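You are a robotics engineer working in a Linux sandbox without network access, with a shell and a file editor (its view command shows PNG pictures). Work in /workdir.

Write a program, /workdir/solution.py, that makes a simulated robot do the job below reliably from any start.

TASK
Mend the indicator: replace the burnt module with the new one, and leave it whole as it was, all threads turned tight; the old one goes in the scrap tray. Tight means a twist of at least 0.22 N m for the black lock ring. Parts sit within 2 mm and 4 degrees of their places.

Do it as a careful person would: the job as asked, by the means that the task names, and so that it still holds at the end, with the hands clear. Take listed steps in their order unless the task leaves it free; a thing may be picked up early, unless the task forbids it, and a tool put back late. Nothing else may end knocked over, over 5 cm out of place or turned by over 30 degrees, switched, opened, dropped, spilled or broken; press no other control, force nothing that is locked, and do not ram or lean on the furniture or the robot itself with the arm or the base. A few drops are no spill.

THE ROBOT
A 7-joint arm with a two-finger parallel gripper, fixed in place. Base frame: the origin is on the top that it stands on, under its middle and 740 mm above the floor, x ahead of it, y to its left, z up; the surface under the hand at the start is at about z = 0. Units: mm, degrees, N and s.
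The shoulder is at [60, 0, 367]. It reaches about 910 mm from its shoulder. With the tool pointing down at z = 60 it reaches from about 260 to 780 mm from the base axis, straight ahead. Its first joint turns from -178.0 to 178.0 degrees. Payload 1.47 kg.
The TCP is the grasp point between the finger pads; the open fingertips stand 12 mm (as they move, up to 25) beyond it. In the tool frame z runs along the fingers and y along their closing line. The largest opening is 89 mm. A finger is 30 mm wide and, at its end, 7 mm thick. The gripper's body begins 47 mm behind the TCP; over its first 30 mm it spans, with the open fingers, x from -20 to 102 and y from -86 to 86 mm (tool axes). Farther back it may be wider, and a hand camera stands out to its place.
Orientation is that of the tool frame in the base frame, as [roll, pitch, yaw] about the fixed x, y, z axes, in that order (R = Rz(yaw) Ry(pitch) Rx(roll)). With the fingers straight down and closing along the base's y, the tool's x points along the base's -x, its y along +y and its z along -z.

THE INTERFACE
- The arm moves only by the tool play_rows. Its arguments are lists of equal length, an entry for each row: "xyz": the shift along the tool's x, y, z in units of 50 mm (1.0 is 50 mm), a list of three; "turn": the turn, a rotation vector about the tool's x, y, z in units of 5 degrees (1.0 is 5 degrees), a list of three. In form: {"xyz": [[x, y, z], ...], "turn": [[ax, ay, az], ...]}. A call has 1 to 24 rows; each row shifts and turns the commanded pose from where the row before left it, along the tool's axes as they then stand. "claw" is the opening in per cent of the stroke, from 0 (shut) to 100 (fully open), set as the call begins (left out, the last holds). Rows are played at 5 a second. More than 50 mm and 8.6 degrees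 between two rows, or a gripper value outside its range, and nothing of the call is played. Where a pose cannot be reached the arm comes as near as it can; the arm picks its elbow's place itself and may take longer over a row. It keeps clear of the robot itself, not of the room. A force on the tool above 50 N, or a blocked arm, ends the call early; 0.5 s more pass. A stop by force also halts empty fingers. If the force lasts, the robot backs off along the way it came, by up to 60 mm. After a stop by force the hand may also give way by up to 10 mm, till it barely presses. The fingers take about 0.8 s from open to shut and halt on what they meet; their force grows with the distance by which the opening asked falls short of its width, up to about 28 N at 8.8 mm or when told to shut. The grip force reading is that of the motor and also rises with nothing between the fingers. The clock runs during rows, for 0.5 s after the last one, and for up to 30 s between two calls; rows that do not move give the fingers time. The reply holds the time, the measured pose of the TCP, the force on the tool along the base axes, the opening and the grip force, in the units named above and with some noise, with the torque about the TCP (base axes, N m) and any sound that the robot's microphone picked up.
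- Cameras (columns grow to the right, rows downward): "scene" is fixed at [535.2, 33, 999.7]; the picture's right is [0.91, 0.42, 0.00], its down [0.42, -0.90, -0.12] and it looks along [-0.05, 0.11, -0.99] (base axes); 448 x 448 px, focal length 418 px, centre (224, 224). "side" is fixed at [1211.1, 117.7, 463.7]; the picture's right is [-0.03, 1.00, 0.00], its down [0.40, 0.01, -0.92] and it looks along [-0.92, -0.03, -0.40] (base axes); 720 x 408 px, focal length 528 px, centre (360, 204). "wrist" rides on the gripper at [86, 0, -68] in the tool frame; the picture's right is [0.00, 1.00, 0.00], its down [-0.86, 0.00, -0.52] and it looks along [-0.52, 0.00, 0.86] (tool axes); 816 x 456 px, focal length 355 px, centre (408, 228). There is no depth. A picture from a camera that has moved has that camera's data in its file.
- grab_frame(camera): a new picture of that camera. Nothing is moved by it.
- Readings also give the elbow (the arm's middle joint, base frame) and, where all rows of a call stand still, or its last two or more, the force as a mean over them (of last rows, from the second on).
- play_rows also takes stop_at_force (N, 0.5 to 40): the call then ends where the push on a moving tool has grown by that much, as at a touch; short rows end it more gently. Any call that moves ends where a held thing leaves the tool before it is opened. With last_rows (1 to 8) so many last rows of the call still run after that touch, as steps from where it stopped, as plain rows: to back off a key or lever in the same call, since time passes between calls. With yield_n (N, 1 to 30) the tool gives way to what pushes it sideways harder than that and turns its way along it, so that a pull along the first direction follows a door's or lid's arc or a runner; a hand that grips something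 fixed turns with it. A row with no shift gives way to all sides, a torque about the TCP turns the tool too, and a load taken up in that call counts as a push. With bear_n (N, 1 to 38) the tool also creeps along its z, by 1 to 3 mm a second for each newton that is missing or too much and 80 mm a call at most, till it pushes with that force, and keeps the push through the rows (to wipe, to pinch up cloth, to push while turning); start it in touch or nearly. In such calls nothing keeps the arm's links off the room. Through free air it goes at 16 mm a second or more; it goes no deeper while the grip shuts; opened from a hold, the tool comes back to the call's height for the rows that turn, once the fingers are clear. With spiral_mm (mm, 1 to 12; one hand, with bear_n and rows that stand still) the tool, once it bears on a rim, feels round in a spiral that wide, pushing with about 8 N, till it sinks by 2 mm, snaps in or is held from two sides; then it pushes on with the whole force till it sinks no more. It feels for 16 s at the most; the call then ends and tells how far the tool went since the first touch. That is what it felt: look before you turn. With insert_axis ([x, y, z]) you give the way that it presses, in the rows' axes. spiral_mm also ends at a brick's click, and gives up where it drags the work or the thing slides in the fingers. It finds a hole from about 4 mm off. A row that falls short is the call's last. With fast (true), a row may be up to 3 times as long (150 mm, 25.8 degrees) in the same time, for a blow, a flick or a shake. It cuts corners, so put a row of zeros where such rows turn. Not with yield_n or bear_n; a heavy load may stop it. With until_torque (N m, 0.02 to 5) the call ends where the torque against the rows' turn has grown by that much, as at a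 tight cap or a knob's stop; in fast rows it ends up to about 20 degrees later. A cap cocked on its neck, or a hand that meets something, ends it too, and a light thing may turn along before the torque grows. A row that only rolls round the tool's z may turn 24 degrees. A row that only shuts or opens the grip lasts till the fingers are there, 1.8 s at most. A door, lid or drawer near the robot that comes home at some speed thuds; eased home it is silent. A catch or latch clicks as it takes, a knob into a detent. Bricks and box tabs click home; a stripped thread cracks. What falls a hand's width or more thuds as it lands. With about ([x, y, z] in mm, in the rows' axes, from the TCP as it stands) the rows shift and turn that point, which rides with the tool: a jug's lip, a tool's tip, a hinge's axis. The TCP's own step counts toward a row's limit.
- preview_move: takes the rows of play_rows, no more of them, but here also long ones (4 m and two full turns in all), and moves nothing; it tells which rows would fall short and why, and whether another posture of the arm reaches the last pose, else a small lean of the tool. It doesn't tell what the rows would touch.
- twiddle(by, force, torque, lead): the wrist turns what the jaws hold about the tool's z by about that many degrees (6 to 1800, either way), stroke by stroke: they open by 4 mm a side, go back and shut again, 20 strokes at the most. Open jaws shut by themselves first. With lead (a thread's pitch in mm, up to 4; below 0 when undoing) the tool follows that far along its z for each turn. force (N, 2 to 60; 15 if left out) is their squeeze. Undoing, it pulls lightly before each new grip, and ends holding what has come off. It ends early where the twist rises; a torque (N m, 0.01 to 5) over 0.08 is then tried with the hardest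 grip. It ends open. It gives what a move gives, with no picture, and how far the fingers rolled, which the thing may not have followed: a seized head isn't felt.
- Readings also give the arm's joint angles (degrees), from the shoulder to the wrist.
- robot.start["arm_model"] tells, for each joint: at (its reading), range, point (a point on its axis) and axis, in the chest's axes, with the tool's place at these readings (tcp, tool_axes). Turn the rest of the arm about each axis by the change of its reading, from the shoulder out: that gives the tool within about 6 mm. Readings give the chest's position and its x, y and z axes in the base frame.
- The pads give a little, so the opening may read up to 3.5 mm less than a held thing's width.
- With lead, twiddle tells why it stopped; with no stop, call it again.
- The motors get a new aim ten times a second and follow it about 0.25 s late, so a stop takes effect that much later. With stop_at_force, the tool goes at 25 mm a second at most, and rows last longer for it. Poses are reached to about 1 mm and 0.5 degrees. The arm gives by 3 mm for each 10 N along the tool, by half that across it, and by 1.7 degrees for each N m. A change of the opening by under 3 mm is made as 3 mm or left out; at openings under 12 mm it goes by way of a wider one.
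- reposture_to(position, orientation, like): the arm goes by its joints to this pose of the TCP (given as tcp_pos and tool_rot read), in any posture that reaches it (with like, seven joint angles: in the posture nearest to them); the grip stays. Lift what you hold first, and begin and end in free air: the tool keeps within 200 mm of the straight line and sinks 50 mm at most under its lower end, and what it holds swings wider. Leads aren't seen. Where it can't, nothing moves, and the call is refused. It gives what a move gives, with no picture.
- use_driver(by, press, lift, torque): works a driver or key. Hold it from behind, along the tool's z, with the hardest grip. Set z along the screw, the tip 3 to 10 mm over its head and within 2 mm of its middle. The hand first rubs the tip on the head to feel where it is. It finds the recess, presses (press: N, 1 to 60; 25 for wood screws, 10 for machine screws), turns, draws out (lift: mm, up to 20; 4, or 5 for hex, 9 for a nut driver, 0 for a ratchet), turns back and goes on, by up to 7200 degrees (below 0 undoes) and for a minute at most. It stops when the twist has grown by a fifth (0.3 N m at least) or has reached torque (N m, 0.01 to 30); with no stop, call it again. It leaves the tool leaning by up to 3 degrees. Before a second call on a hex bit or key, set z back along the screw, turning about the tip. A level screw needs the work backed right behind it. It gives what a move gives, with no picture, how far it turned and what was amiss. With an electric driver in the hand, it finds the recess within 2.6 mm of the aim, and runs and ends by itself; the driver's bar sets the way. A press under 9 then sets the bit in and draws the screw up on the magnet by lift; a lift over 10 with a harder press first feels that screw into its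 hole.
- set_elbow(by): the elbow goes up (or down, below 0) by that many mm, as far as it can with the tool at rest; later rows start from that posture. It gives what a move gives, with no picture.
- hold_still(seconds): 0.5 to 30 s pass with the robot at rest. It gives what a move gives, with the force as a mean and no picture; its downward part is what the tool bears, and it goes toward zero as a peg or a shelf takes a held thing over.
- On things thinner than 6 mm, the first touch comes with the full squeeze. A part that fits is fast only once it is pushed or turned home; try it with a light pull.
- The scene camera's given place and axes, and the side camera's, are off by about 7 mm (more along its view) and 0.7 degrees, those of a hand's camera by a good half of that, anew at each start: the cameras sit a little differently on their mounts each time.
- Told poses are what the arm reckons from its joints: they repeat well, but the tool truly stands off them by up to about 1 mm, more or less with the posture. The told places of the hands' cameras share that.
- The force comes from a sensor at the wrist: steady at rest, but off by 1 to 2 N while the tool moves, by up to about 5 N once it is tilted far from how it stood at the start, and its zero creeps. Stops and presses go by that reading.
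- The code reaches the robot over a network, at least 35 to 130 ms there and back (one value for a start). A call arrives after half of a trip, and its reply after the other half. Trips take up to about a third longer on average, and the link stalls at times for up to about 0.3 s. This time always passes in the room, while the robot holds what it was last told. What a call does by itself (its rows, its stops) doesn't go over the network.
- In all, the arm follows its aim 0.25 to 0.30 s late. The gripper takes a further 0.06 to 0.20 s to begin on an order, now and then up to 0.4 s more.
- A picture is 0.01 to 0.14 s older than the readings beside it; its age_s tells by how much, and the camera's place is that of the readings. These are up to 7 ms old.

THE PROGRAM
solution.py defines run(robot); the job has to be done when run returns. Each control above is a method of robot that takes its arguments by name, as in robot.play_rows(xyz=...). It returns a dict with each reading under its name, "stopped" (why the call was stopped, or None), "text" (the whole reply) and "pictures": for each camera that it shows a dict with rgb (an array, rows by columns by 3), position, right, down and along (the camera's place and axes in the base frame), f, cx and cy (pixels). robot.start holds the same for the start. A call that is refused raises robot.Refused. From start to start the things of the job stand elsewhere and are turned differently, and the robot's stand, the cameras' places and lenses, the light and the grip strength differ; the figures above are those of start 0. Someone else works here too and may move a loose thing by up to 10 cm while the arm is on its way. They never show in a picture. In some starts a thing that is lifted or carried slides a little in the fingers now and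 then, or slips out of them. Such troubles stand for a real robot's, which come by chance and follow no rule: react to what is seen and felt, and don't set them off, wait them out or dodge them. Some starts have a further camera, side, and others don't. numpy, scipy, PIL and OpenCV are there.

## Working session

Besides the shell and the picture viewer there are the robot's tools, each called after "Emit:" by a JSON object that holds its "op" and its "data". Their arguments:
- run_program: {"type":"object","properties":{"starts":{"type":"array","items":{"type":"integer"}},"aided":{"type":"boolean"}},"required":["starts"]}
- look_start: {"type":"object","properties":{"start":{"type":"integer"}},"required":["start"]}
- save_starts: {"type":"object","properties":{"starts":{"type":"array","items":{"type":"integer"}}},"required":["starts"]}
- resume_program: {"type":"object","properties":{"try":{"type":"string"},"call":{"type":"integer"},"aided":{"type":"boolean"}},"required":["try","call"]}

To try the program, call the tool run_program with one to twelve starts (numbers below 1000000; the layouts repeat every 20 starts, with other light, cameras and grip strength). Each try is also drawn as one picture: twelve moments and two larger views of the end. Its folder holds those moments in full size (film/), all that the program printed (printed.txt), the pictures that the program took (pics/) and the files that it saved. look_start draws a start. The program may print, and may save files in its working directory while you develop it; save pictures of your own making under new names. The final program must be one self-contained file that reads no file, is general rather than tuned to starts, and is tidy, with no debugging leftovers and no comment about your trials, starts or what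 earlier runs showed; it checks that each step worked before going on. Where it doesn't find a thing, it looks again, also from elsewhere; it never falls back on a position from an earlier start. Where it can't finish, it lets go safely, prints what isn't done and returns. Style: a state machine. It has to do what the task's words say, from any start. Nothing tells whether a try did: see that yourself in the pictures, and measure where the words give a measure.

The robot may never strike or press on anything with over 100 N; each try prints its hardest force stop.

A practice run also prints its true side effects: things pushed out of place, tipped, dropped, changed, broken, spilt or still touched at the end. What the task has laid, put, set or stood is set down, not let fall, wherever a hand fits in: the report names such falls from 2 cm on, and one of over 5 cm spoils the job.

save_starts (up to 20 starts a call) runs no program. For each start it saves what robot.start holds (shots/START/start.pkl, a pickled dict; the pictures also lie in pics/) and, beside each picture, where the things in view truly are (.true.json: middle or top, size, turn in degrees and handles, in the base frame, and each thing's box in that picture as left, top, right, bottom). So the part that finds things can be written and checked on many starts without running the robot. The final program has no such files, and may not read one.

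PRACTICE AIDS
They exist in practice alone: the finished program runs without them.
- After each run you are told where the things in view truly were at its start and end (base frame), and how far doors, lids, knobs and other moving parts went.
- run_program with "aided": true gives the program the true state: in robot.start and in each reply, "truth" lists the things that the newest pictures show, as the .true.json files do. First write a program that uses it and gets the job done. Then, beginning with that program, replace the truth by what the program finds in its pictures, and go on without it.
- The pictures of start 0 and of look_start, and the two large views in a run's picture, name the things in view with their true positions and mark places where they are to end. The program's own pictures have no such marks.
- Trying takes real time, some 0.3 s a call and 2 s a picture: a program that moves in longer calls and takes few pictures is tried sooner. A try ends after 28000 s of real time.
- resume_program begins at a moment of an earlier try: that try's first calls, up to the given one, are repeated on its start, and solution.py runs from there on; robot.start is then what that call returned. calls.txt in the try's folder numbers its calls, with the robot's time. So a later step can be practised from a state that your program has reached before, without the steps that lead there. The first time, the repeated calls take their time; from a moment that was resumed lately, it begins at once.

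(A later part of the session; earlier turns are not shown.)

View /tmp/all_wrist.png

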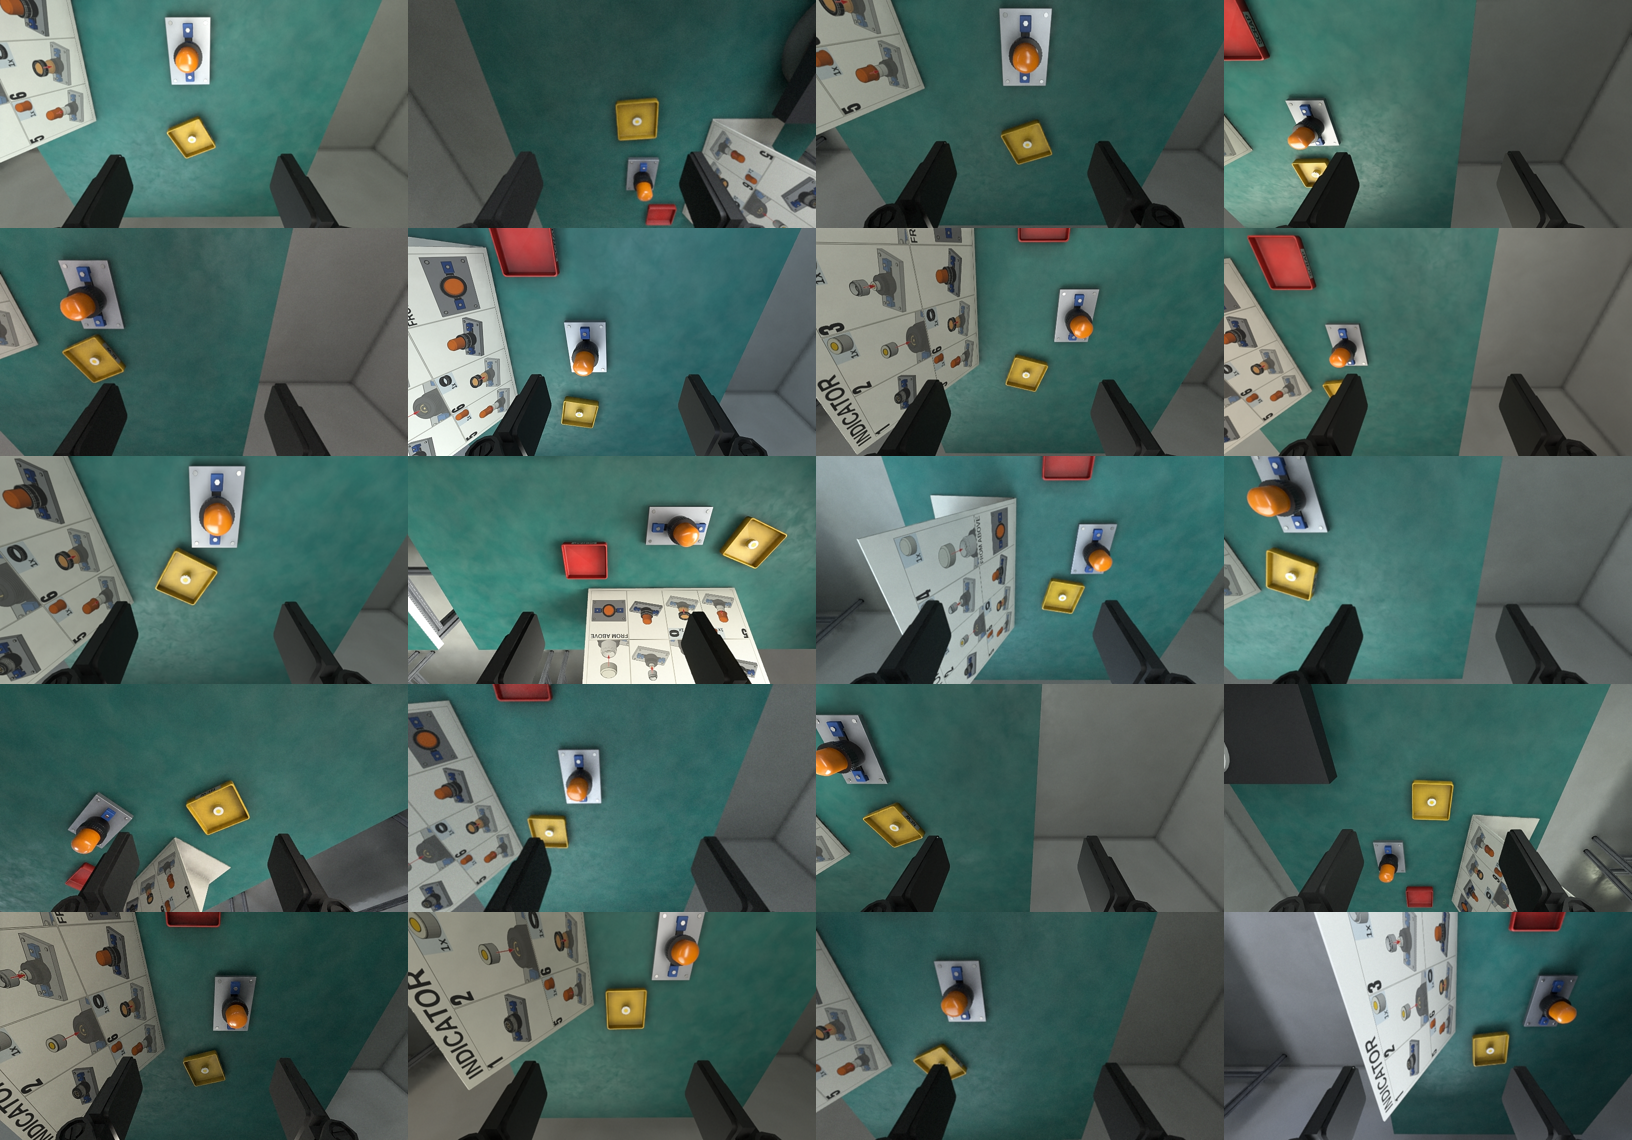

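View /tmp/all_scene.png

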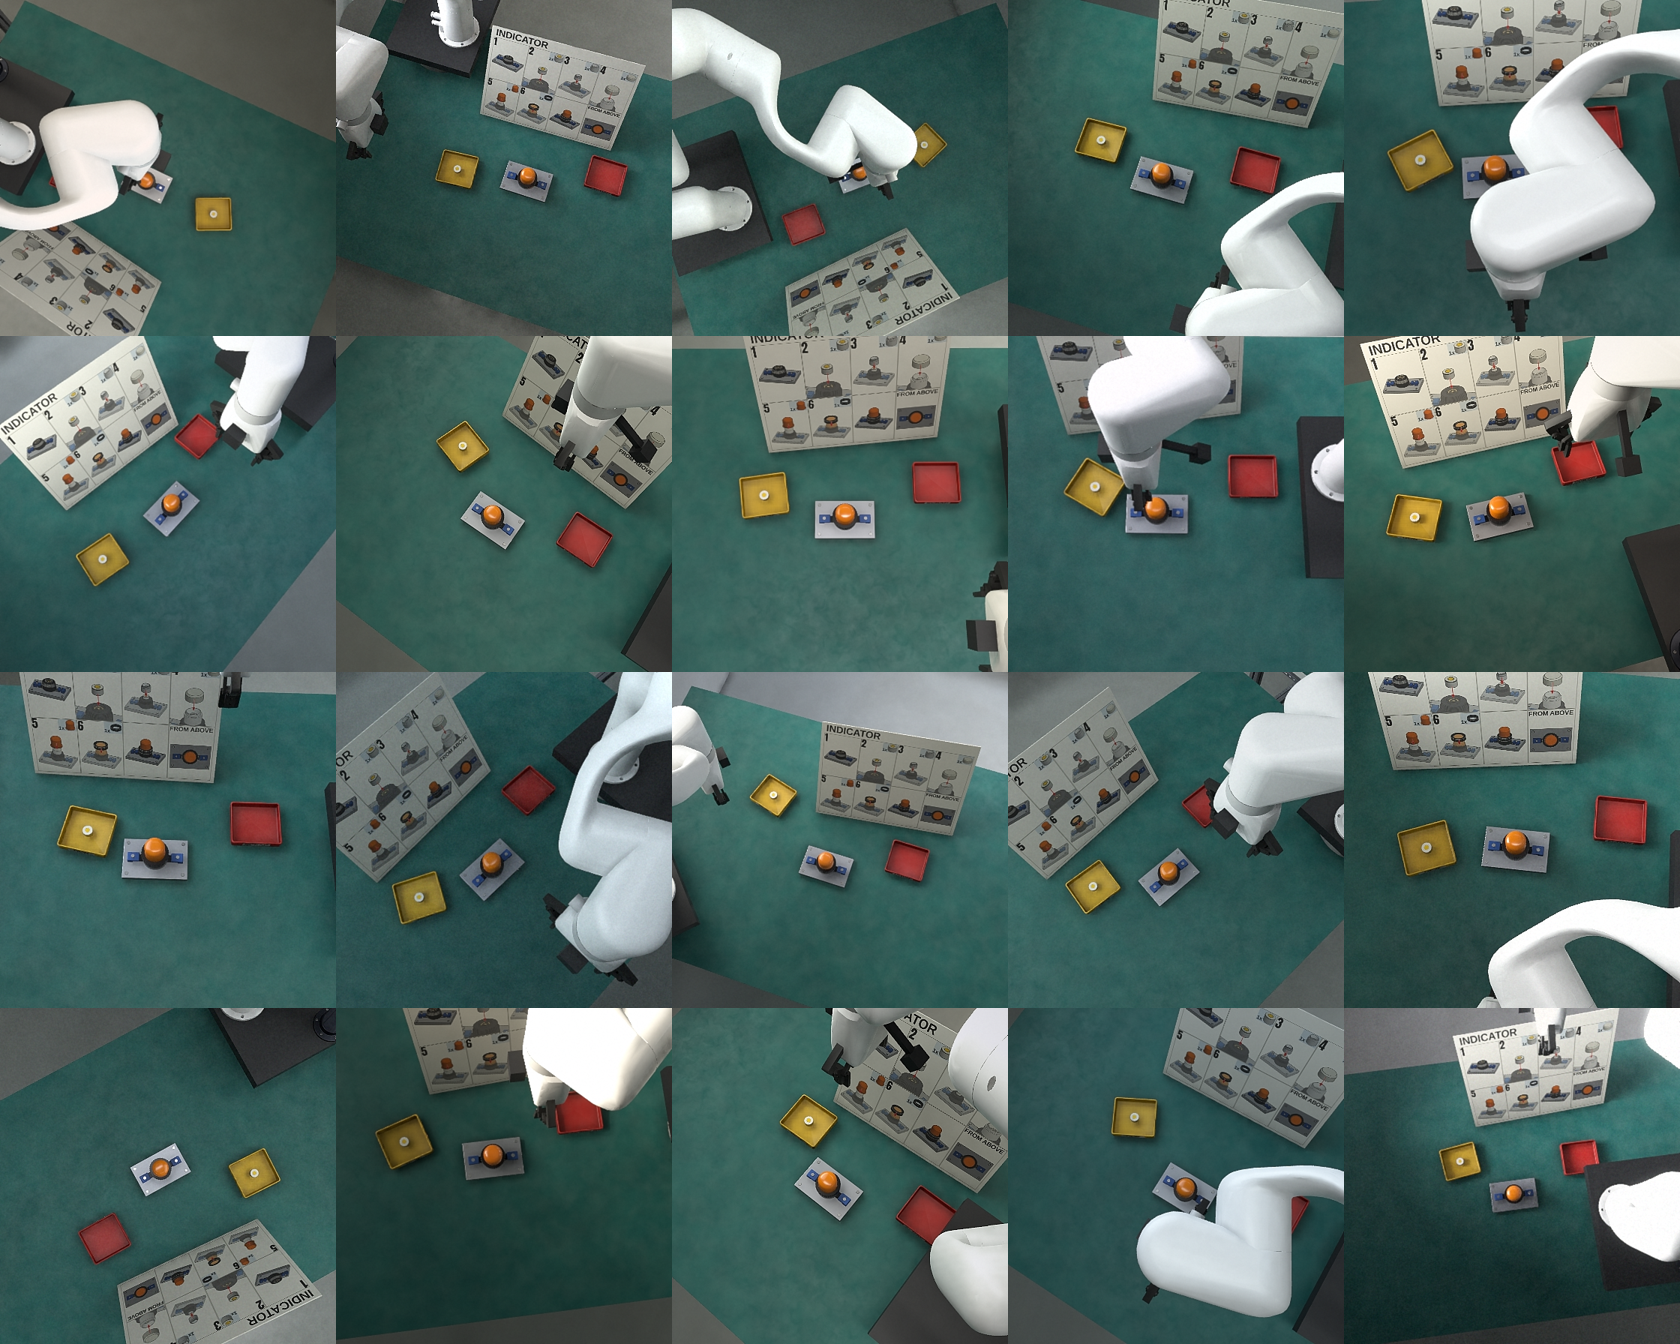

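View /tmp/all_side.png

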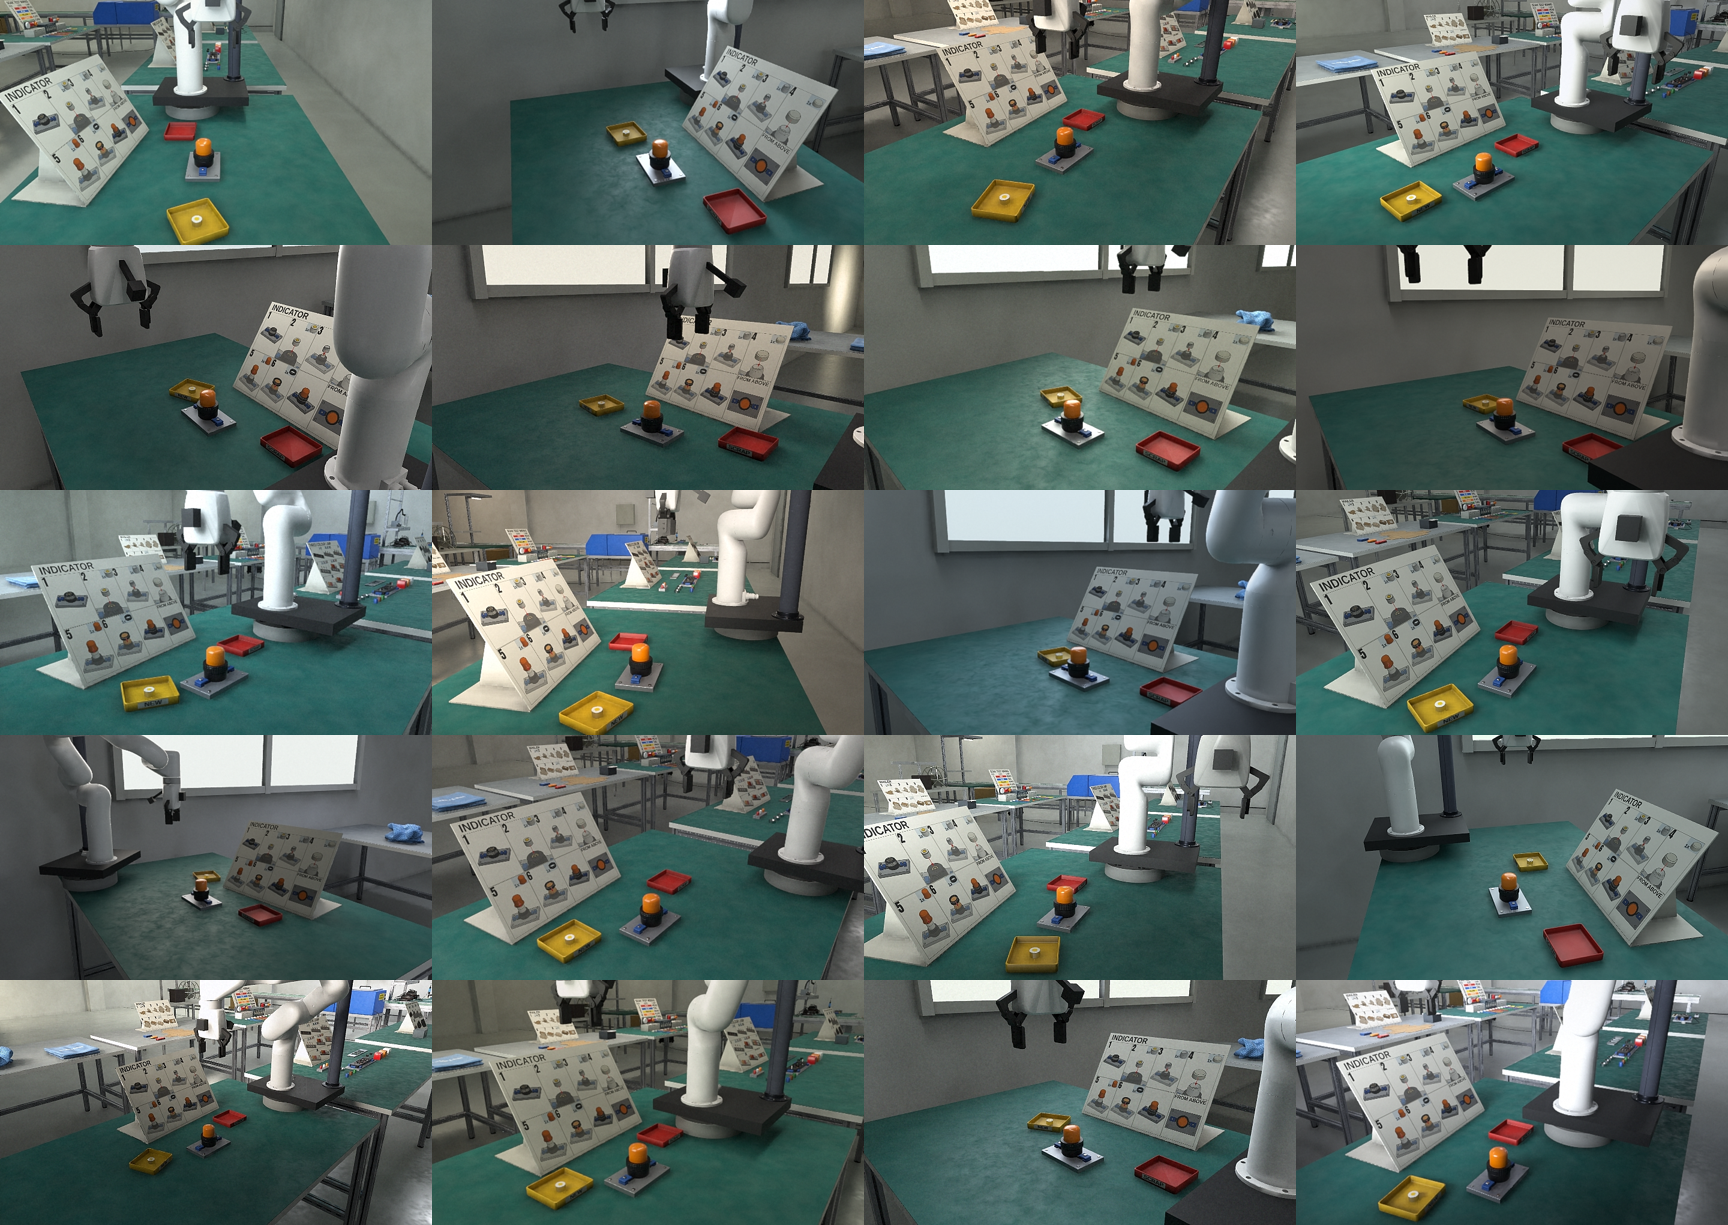

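```bash
cd /workdir; mkdir -p dev; cat > dev/base.py <<'E'
import numpy as np, cv2
from scipy.spatial.transform import Rotation as Rot

def rot_of(r):
    return Rot.from_euler('xyz', r['tool_rot'], degrees=True).as_matrix()

def down(yaw):
    return Rot.from_euler('xyz', [180, 0, yaw], degrees=True).as_matrix()

class Arm:
    def __init__(s, robot):
        s.robot = robot; s.r = robot.start
        s.p = np.array(s.r['tcp_pos'], float); s.R = rot_of(s.r)
    def sync(s):
        s.p = np.array(s.r['tcp_pos'], float); s.R = rot_of(s.r)
    def rows(s, p, R, step=45., ang=8.):
        rv = Rot.from_matrix(s.R.T @ R).as_rotvec(degrees=True)
        n = int(max(1, np.ceil(np.linalg.norm(p - s.p) / step), np.ceil(np.linalg.norm(rv) / ang)))
        d = (p - s.p) / n; Rk = s.R; dR = Rot.from_rotvec(rv / n, degrees=True).as_matrix()
        xyz = []; turn = []
        for k in range(n):
            xyz.append((Rk.T @ d / 50).tolist()); turn.append((rv / n / 5).tolist()); Rk = Rk @ dR
        return xyz, turn
    def go(s, p, R=None, step=45., ang=8., **kw):
        p = np.array(p, float); R = s.R if R is None else R
        xyz, turn = s.rows(p, R, step, ang)
        for i in range(0, len(xyz), 24):
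            s.r = s.robot.play_rows(xyz=xyz[i:i+24], turn=turn[i:i+24], **kw)
            if s.r['stopped']: break
        s.p, s.R = p, R
        print('go', p.round(1), '->', s.r['tcp_pos'], s.r['tool_rot'], 'F', s.r['ft_force'], 'T', s.r['wrist_torque'], 'w', s.r['grip_width'], s.r['gripper_force'], 'q', s.r['joint angles'], s.r['stopped'], 't', s.r['clock'])
        if s.r['stopped']: s.sync()
        return s.r
    def claw(s, mm, n=4):
        s.r = s.robot.play_rows(xyz=[[0,0,0]]*n, turn=[[0,0,0]]*n, claw=float(np.clip(mm/89*100,0,100)))
        print('claw', mm, '->', s.r['tcp_pos'], 'F', s.r['ft_force'], 'T', s.r['wrist_torque'],'w', s.r['grip_width'], s.r['gripper_force'], s.r['stopped'], 't', s.r['clock'])
        return s.r
    def look(s, cam='wrist'):
        return s.robot.grab_frame(camera=cam)['pictures'][cam]

CAM = np.array([86., 0, -68]); ALONG = np.array([-0.519, 0, 0.855])
def aim_cam(target, dist, yaw, pitch):
    """tool pose so that the camera looks at target; pitch = tool tilt about its y"""
    R = down(yaw) @ Rot.from_euler('y', pitch, degrees=True).as_matrix()
    c = np.array(target, float) - dist * (R @ ALONG)
    return c - R @ CAM, R
E
cat dev/base.py > solution.py; cat >> solution.py <<'E'

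def run(robot):
    a = Arm(robot)
    print(a.r['text'])
    # start 9: leaflet at (558,441), faces -x ; indicator (280,450)
    for tgt, d in (((558,441,133),260),((558,341,170),170),((558,441,170),170),((558,541,170),170),((520,341,80),170),((520,441,80),170),((520,541,80),170)):
        p, R = aim_cam(tgt, d+60, 180, -10)
        print(p)
        r = a.go(p, R)
        print(r['text'], r.get('pictures', {}).keys())
        a.look()
E
python3 - <<'E'
exec(open('/workdir/dev/base.py').read())
for tgt, d in (((558,441,133),260),((558,341,170),170),((520,341,80),170)):
    p,R=aim_cam(tgt,d+60,180,-10); print(p,R@ALONG, R[:,2])
E
```

```text
[443.43452981 441.         321.57072795] [ 6.59584416e-01  1.13038339e-17 -7.51887225e-01] [ 1.73648178e-01  9.93383978e-17 -9.84807753e-01]
[502.79712723 341.         290.90087774] [ 6.59584416e-01  1.13038339e-17 -7.51887225e-01] [ 1.73648178e-01  9.93383978e-17 -9.84807753e-01]
[464.79712723 341.         200.90087774] [ 6.59584416e-01  1.13038339e-17 -7.51887225e-01] [ 1.73648178e-01  9.93383978e-17 -9.84807753e-01]
```

```bash
cd /workdir; cat dev/base.py > solution.py; cat >> solution.py <<'E'

def run(robot):
    a = Arm(robot)
    print(a.r['text'])
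    for tgt, d in (((540,441,140),300),((570,300,200),170),((570,390,200),170),((570,490,200),170),((570,580,200),170),((510,560,90),170),((510,441,90),170),((510,320,90),170)):
        p, R = aim_cam(tgt, d, 180, -25)
        r = a.go(p, R)
        print(r['text'], r.get('pictures', {}).keys())
        a.look()
    a.go((420,400,260), down(180))
    for yaw,pitch,d in ((180,0,220),(180,-25,200),(180,31,200)):
        p, R = aim_cam((280,450,50), d, yaw, pitch)
        a.go(p,R); a.look()
    a.go((300,520,250), down(180))
    p, R = aim_cam((323,640,11), 160, 180, 0)
    a.go(p,R); a.look()
    a.go((323,640,40),R); a.look()
    a.go((323,640,200),R)
E
```

```text
(no output)
```

Emit:
{"op": "run_program", "data": {"starts": [9], "aided": true}}

```text
start 9: the program ran to its end; ended at 27 s after 29 calls; force stops 0; side effects: none; picture: runs/002_start9/film.png
truly, at the start (base frame, mm): new module middle [323.0, 640.0, 11.0], turned -112.0 degrees; amber dome middle [280.0, 450.0, 65.0], turned -90.0 degrees; black lock ring middle [280.0, 450.0, 43.0], turned -90.0 degrees; scrap top [370.0, 230.0, 4.0], turned -90.0 degrees; scrap tray middle [370.0, 230.0, 10.0], turned -90.0 degrees; leaflet middle [558.0, 441.0, 133.0], turned -90.0 degrees
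truly, at the end (base frame, mm): new module middle [323.0, 640.0, 11.0], turned -112.0 degrees; amber dome middle [280.0, 450.0, 65.0], turned -90.0 degrees; black lock ring middle [280.0, 450.0, 43.0], turned -90.0 degrees; scrap top [370.0, 230.0, 4.0], turned -90.0 degrees; spares tray middle [323.0, 640.0, 10.0], turned -112.0 degrees; leaflet middle [558.0, 441.0, 133.0], turned -90.0 degrees
-94.6] None t 10.8
clock: 10.8
tcp_pos: [475.4, 441.7, 158.9]
tool_rot: [180.0, 25.1, -179.9]
ft_force: [0.1, -0.7, 0.3]
wrist_torque: [0.09, 0.04, 0.05]
grip_width: 88.7
gripper_force: 0.1
joint angles: [48.4, 31.0, 2.1, 108.8, -42.6, 30.4, -94.6]
elbow: [189.0, 148.1, 591.1]
joints allow a turn about the tool's z of: [340.0, -90.0]
chest position: [0.1, 0.1, 367.2]
chest axes: [[1.0, 0.0, 0.0], [0.0, 1.0, 0.0], [0.0, 0.0, 1.0]] dict_keys([])
go [475.3 320.  159.2] -> [476.1, 319.4, 159.8] [180.0, 25.1, 180.0] F [0.0, -1.1, 0.4] T [0.13, 0.04, 0.07] w 88.7 0.1 q [43.2, 18.4, -4.8, 129.5, -49.7, 18.4, -95.5] None t 12.9
clock: 12.9
tcp_pos: [476.1, 319.4, 159.8]
tool_rot: [180.0, 25.1, 180.0]
ft_force: [0.0, -1.1, 0.4]
wrist_torque: [0.13, 0.04, 0.07]
grip_width: 88.7
gripper_force: 0.1
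joint angles: [43.2, 18.4, -4.8, 129.5, -49.7, 18.4, -95.5]
elbow: [166.8, 93.9, 629.1]
joints allow a turn about the tool's z of: [350.0, -80.0]
chest position: [0.1, 0.1, 367.2]
chest axes: [[1.0, 0.0, 0.0], [0.0, 1.0, 0.0], [0.0, 0.0, 1.0]] dict_keys([])
go [420. 400. 260.] -> [419.9, 400.7, 260.7] [180.0, -0.1, 179.9] F [-0.6, -0.2, -0.1] T [0.04, -0.09, 0.0] w 88.7 0.1 q [34.1, 17.3, 15.4, 106.8, -5.4, 56.7, -128.1] None t 14.6
go [251.8 450.  170.1] -> [252.1, 449.7, 169.8] [-179.8, 0.0, 180.0] F [-0.6, -0.4, -0.1] T [0.06, -0.08, -0.01] w 88.7 0.0 q [48.8, 18.0, 18.4, 123.3, -8.9, 40.1, -106.8] None t 16.2
go [220.3 450.  135.8] -> [220.9, 449.6, 135.7] [179.9, 25.0, 179.9] F [0.3, -0.9, 0.8] T [0.12, 0.11, 0.07] w 88.7 0.0 q [70.5, 19.6, 6.8, 128.9, -49.3, 36.1, -61.5] None t 17.7
go [317.8 450.  147.5] -> [318.3, 451.0, 148.4] [179.9, -30.8, -179.9] F [-0.9, -0.1, -0.6] T [0.02, -0.07, -0.02] w 88.7 0.0 q [29.6, 40.4, 25.7, 96.1, 8.4, 66.1, -132.2] None t 19.8
go [300. 520. 250.] -> [300.0, 519.7, 250.2] [-179.9, -0.1, 179.8] F [-0.1, -0.2, -0.2] T [0.03, -0.01, 0.0] w 88.7 0.2 q [46.5, 25.3, 22.0, 98.3, -10.8, 58.7, -107.6] None t 21.4
go [326.  640.   79.8] -> [327.0, 639.9, 81.5] [-179.9, -0.1, 179.8] F [0.0, -0.2, 0.7] T [0.06, -0.01, 0.0] w 88.7 0.0 q [58.2, 65.9, 17.2, 57.4, -18.2, 59.2, -104.9] None t 23.0
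go [323. 640.  40.] -> [323.7, 640.5, 41.4] [-179.9, -0.2, 179.8] F [-0.3, -0.3, -0.1] T [0.04, -0.04, 0.0] w 88.7 0.2 q [58.9, 70.6, 16.7, 55.3, -18.8, 56.6, -104.5] None t 24.7
go [323. 640. 200.] -> [323.9, 640.2, 199.9] [-180.0, 0.0, 179.9] F [-0.1, -0.1, -0.1] T [0.02, -0.02, 0.0] w 88.7 0.1 q [57.5, 55.8, 19.6, 56.1, -17.1, 70.5, -105.2] None t 27.1
```

```bash
cd /workdir; ls -R runs/002_start9 | head -70; cat runs/002_start9/calls.txt | head
```

```text
runs/002_start9:
calls.txt
film
film.png
pics
printed.txt
solution.py

runs/002_start9/film:
00_0s.png
01_6s.png
02_6s.png
03_11s.png
04_11s.png
05_16s.png
06_16s.png
07_21s.png
08_21s.png
09_27s.png
10_27s.png
11_27s.png

runs/002_start9/pics:
000_scene.json
000_scene.png
000_side.json
000_side.png
000_wrist.json
000_wrist.png
002_wrist.json
002_wrist.png
004_wrist.json
004_wrist.png
006_wrist.json
006_wrist.png
009_wrist.json
009_wrist.png
011_wrist.json
011_wrist.png
013_wrist.json
013_wrist.png
016_wrist.json
016_wrist.png
018_wrist.json
018_wrist.png
022_wrist.json
022_wrist.png
024_wrist.json
024_wrist.png
026_wrist.json
026_wrist.png
030_wrist.json
030_wrist.png
032_wrist.json
032_wrist.png
1 1.6 s play_rows
2 1.7 s grab_frame
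3 3.3 s play_rows
4 3.3 s grab_frame
5 4.4 s play_rows
6 4.4 s grab_frame
7 5.6 s play_rows
8 5.7 s grab_frame
9 7.5 s play_rows
10 7.6 s grab_frame
```

```bash
cd /workdir; cat > dev/mont.py <<'E'
import sys
from PIL import Image, ImageDraw
# usage: mont.py out cols scale rot crop(l,t,r,b or -) files...
out,cols,scale,rot,crop=sys.argv[1],int(sys.argv[2]),float(sys.argv[3]),int(sys.argv[4]),sys.argv[5]
ims=[]
for f in sys.argv[6:]:
    im=Image.open(f).convert('RGB')
    if crop!='-': im=im.crop(tuple(map(int,crop.split(','))))
    if rot: im=im.rotate(rot,expand=True)
    im=im.resize((int(im.width*scale),int(im.height*scale)),Image.LANCZOS)
    ImageDraw.Draw(im).text((3,3),'/'.join(f.split('/')[-3::2]),fill=(255,255,0))
    ims.append(im)
w=max(i.width for i in ims);h=max(i.height for i in ims)
M=Image.new('RGB',(w*cols,h*((len(ims)+cols-1)//cols)))
for k,i in enumerate(ims): M.paste(i,(k%cols*w,k//cols*h))
M.save(out)
E
P=runs/002_start9/pics; python3 dev/mont.py /tmp/a.png 1 2 180 - $P/002_wrist.png;  python3 dev/mont.py /tmp/b.png 2 1.2 180 - $P/011_wrist.png $P/009_wrist.png $P/006_wrist.png $P/004_wrist.png; python3 dev/mont.py /tmp/c.png 2 1.2 180 - $P/013_wrist.png $P/016_wrist.png $P/018_wrist.png;  python3 dev/mont.py /tmp/d.png 2 1.2 0 - $P/022_wrist.png $P/024_wrist.png $P/026_wrist.png $P/030_wrist.png $P/032_wrist.png
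```

```text
(no output)
```

View /tmp/a.png

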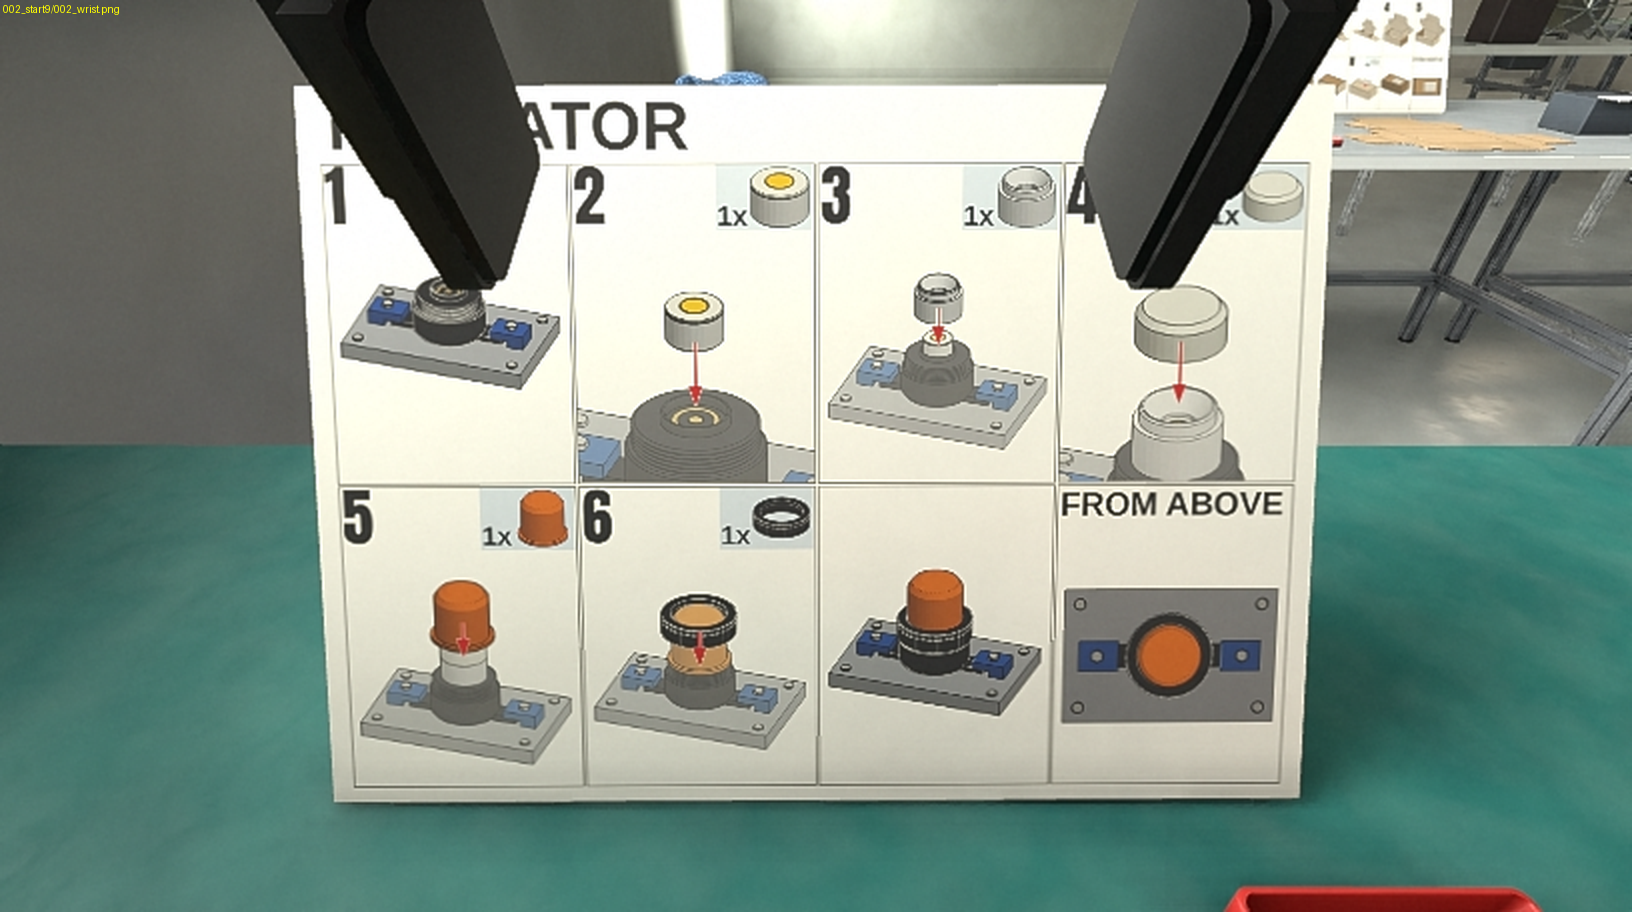

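View /tmp/b.png

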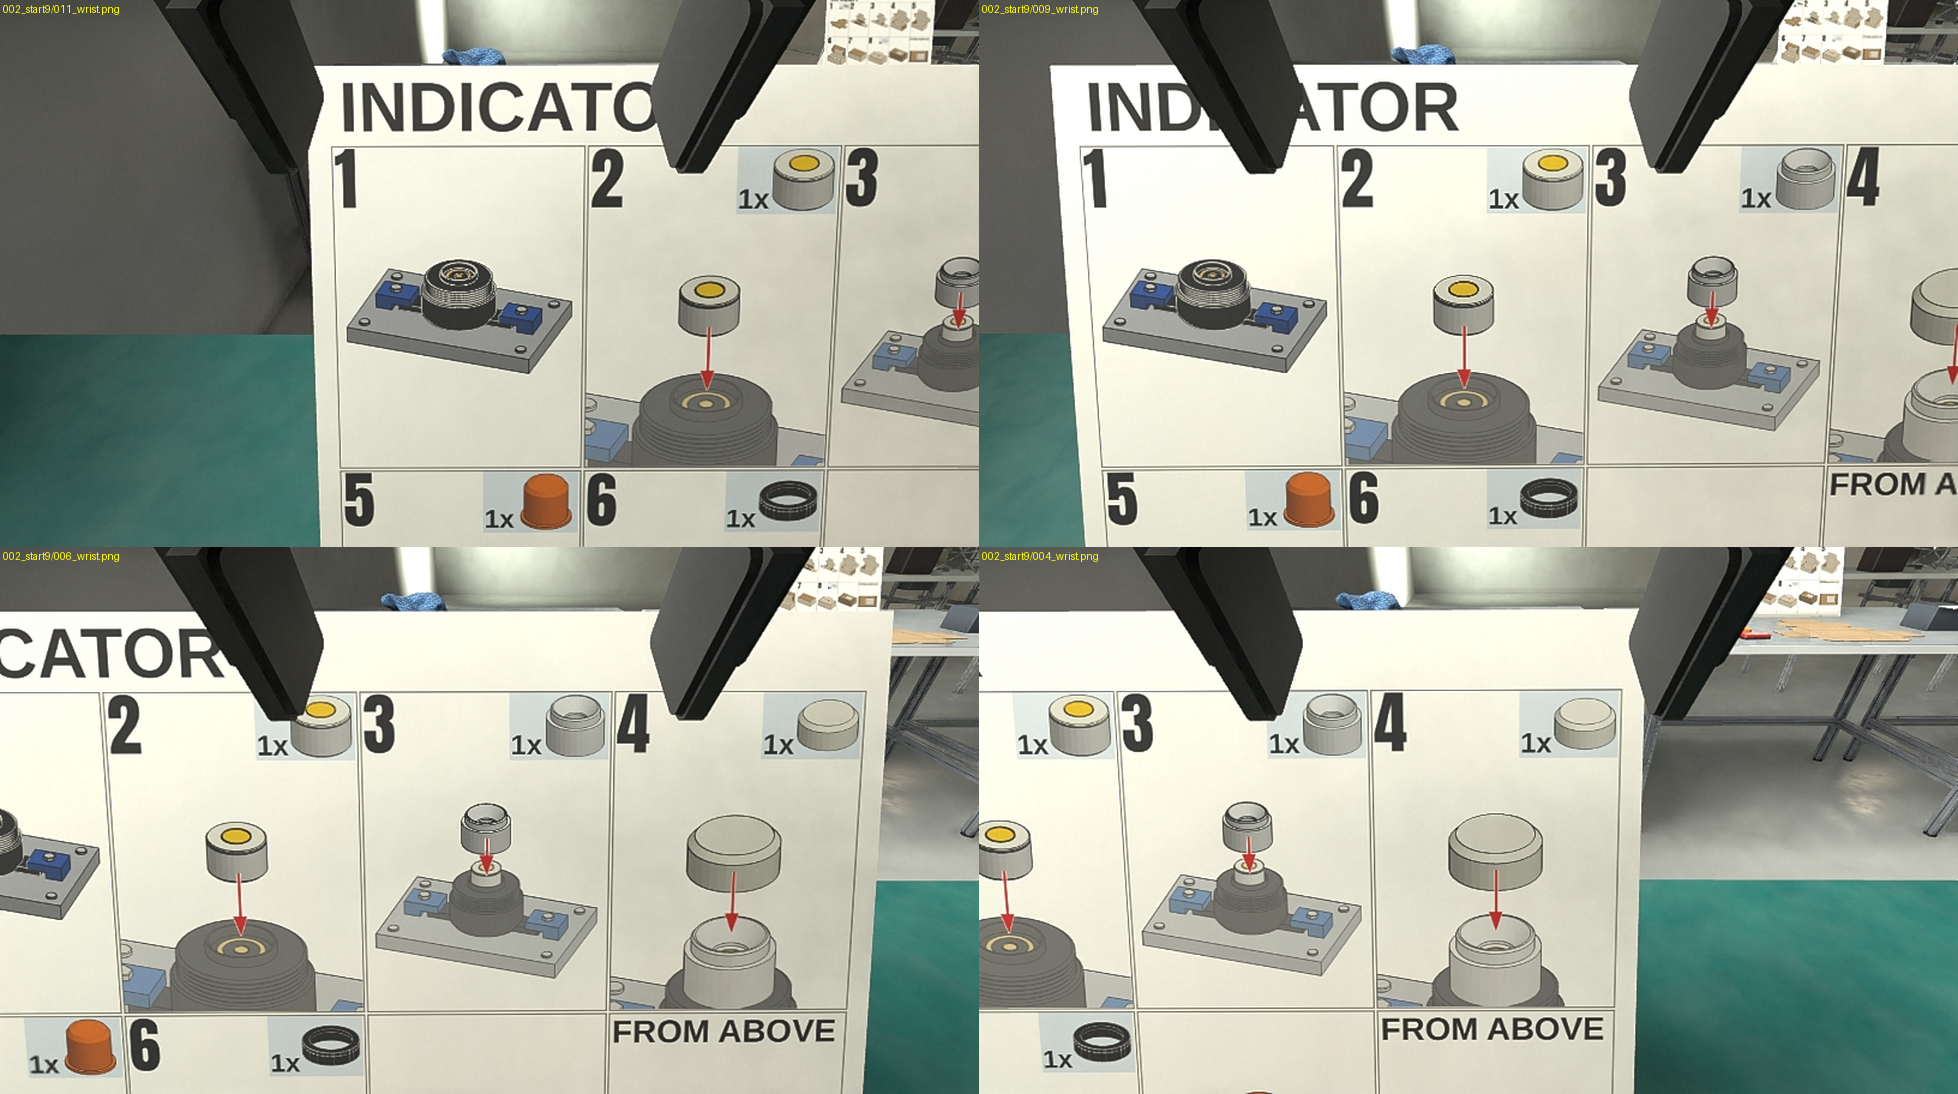

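View /tmp/d.png

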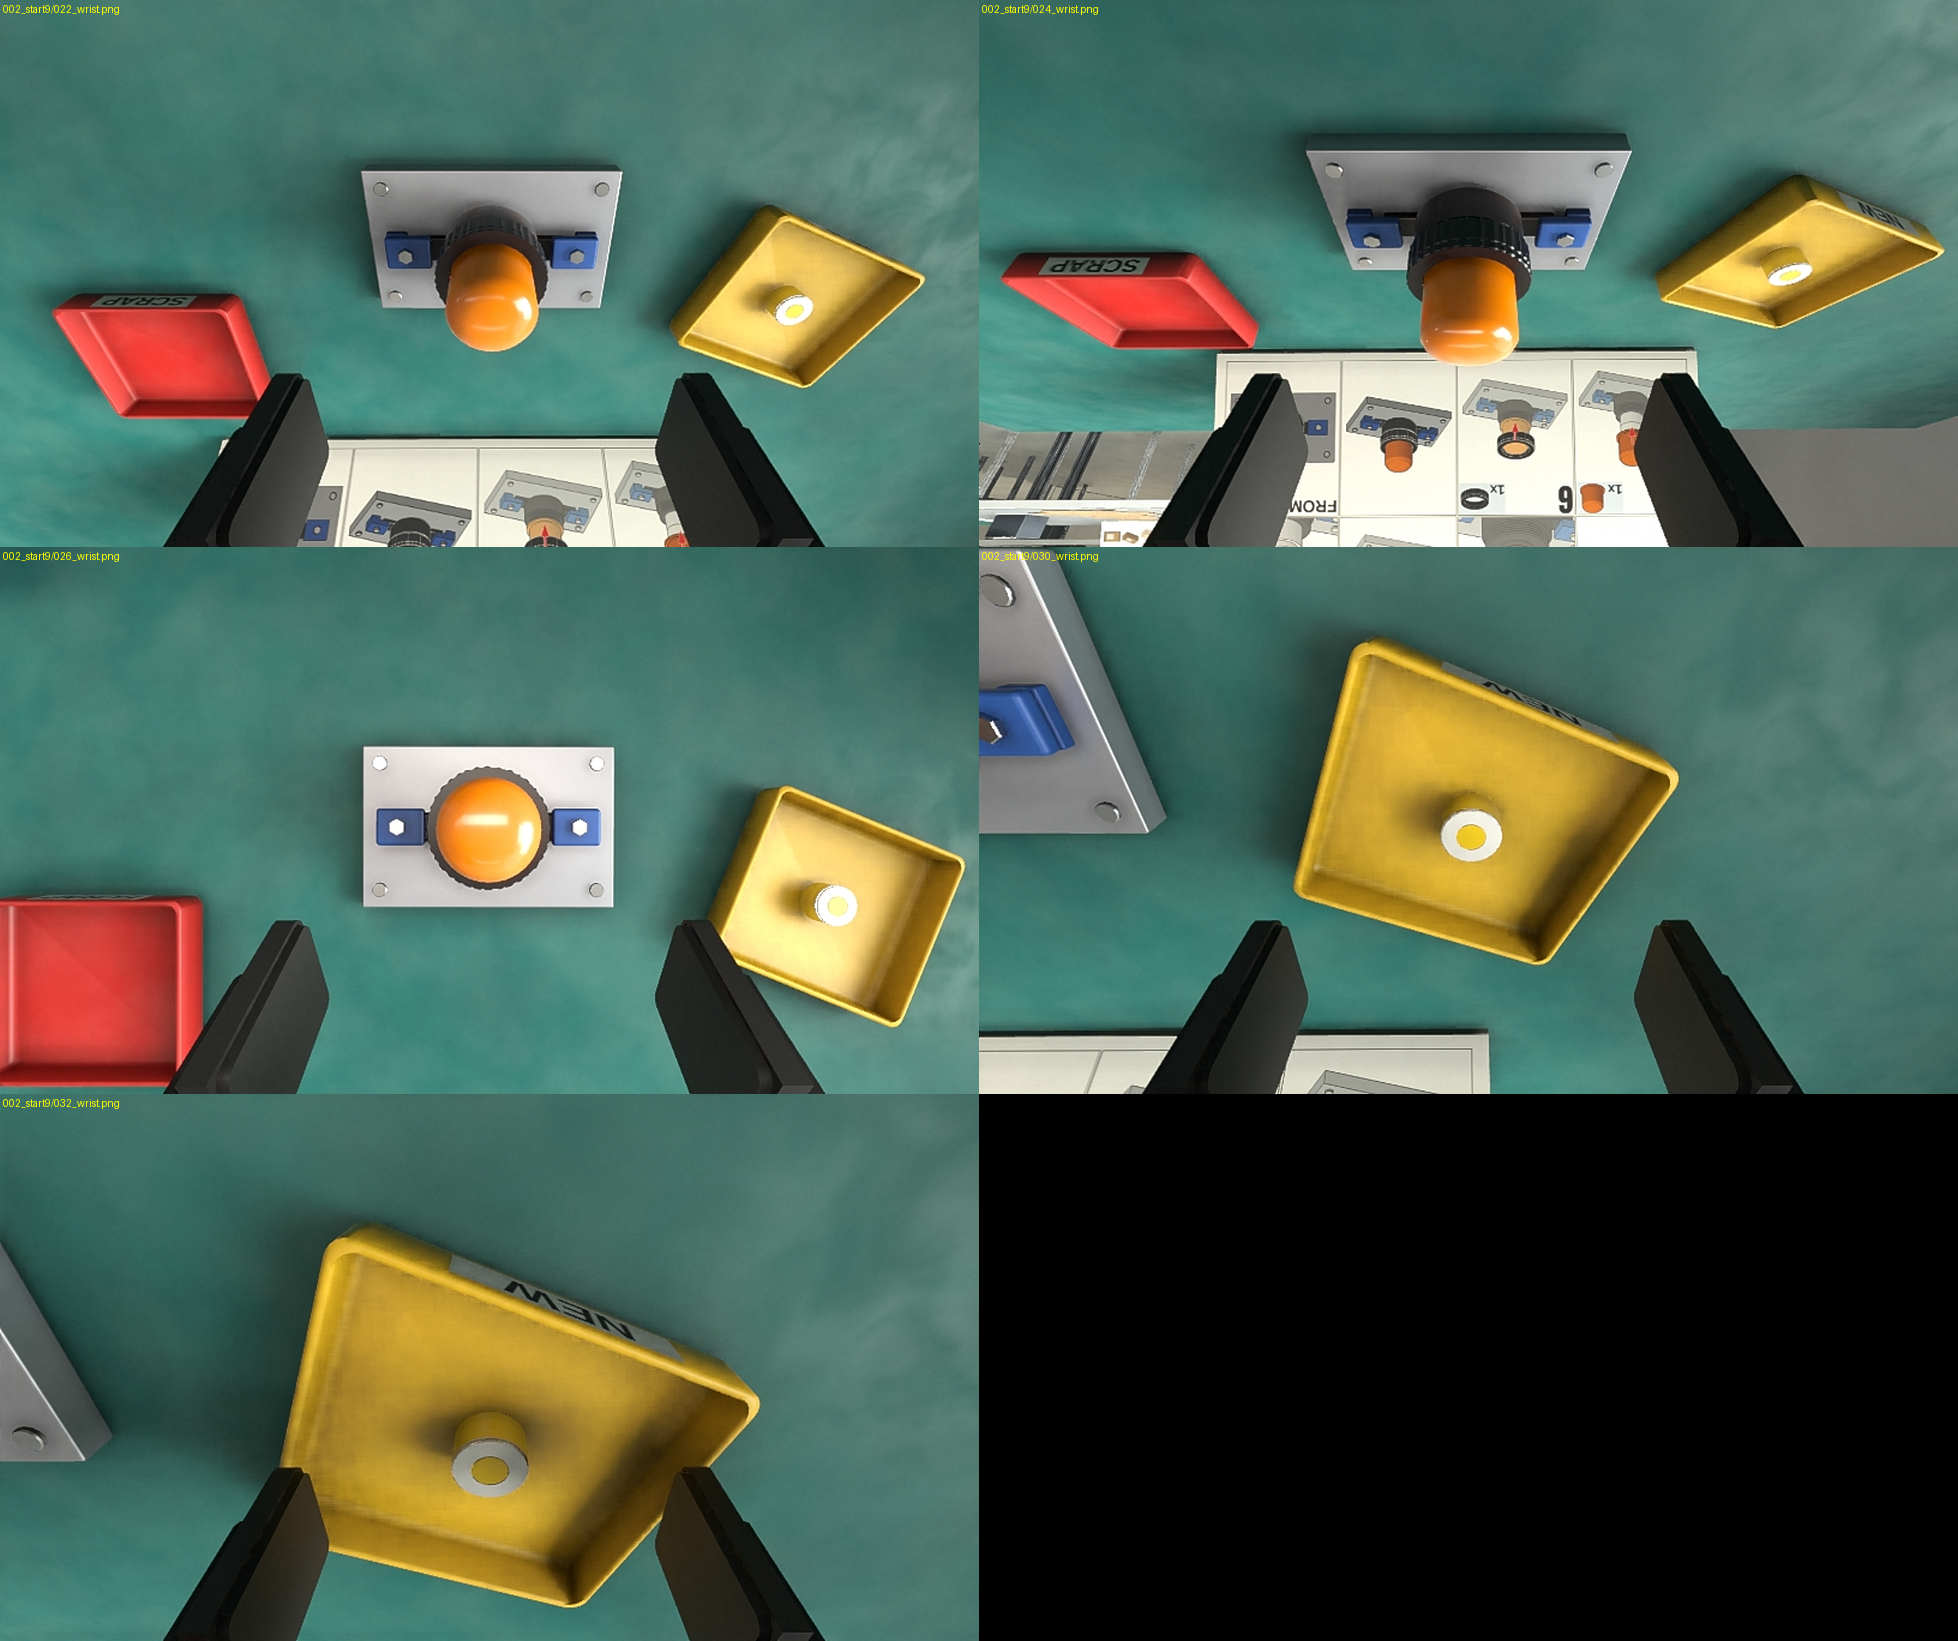

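```bash
cd /workdir; cat dev/base.py > solution.py; cat >> solution.py <<'E'

def run(robot):
    a = Arm(robot)
    a.go((450,220,60), down(180))
    for w in (89,70,58,48,40,32,22,10):
        a.claw(w, 6)
        a.go((450,220,32))
        r = a.go((450,220,0), step=2, stop_at_force=3)
        r = robot.hold_still(seconds=0.5); print('  TOUCH', w, r['tcp_pos'], r['ft_force'], r['grip_width']); a.r=r
        a.sync(); a.go((450,220,45), down(180))
    a.claw(89)
    a.go((450,220,140))
    a.go((450,70,140)); a.look()
    a.go((450,70,100)); a.look()
    a.go((450,70,57)); a.look()
    r = robot.twiddle(by=-360, force=30, torque=0.6, lead=-2)
    print(r['text']); a.r = r
    a.look(); a.look('side')
    print(a.r.get('truth'))
E
```

```text
(no output)
```

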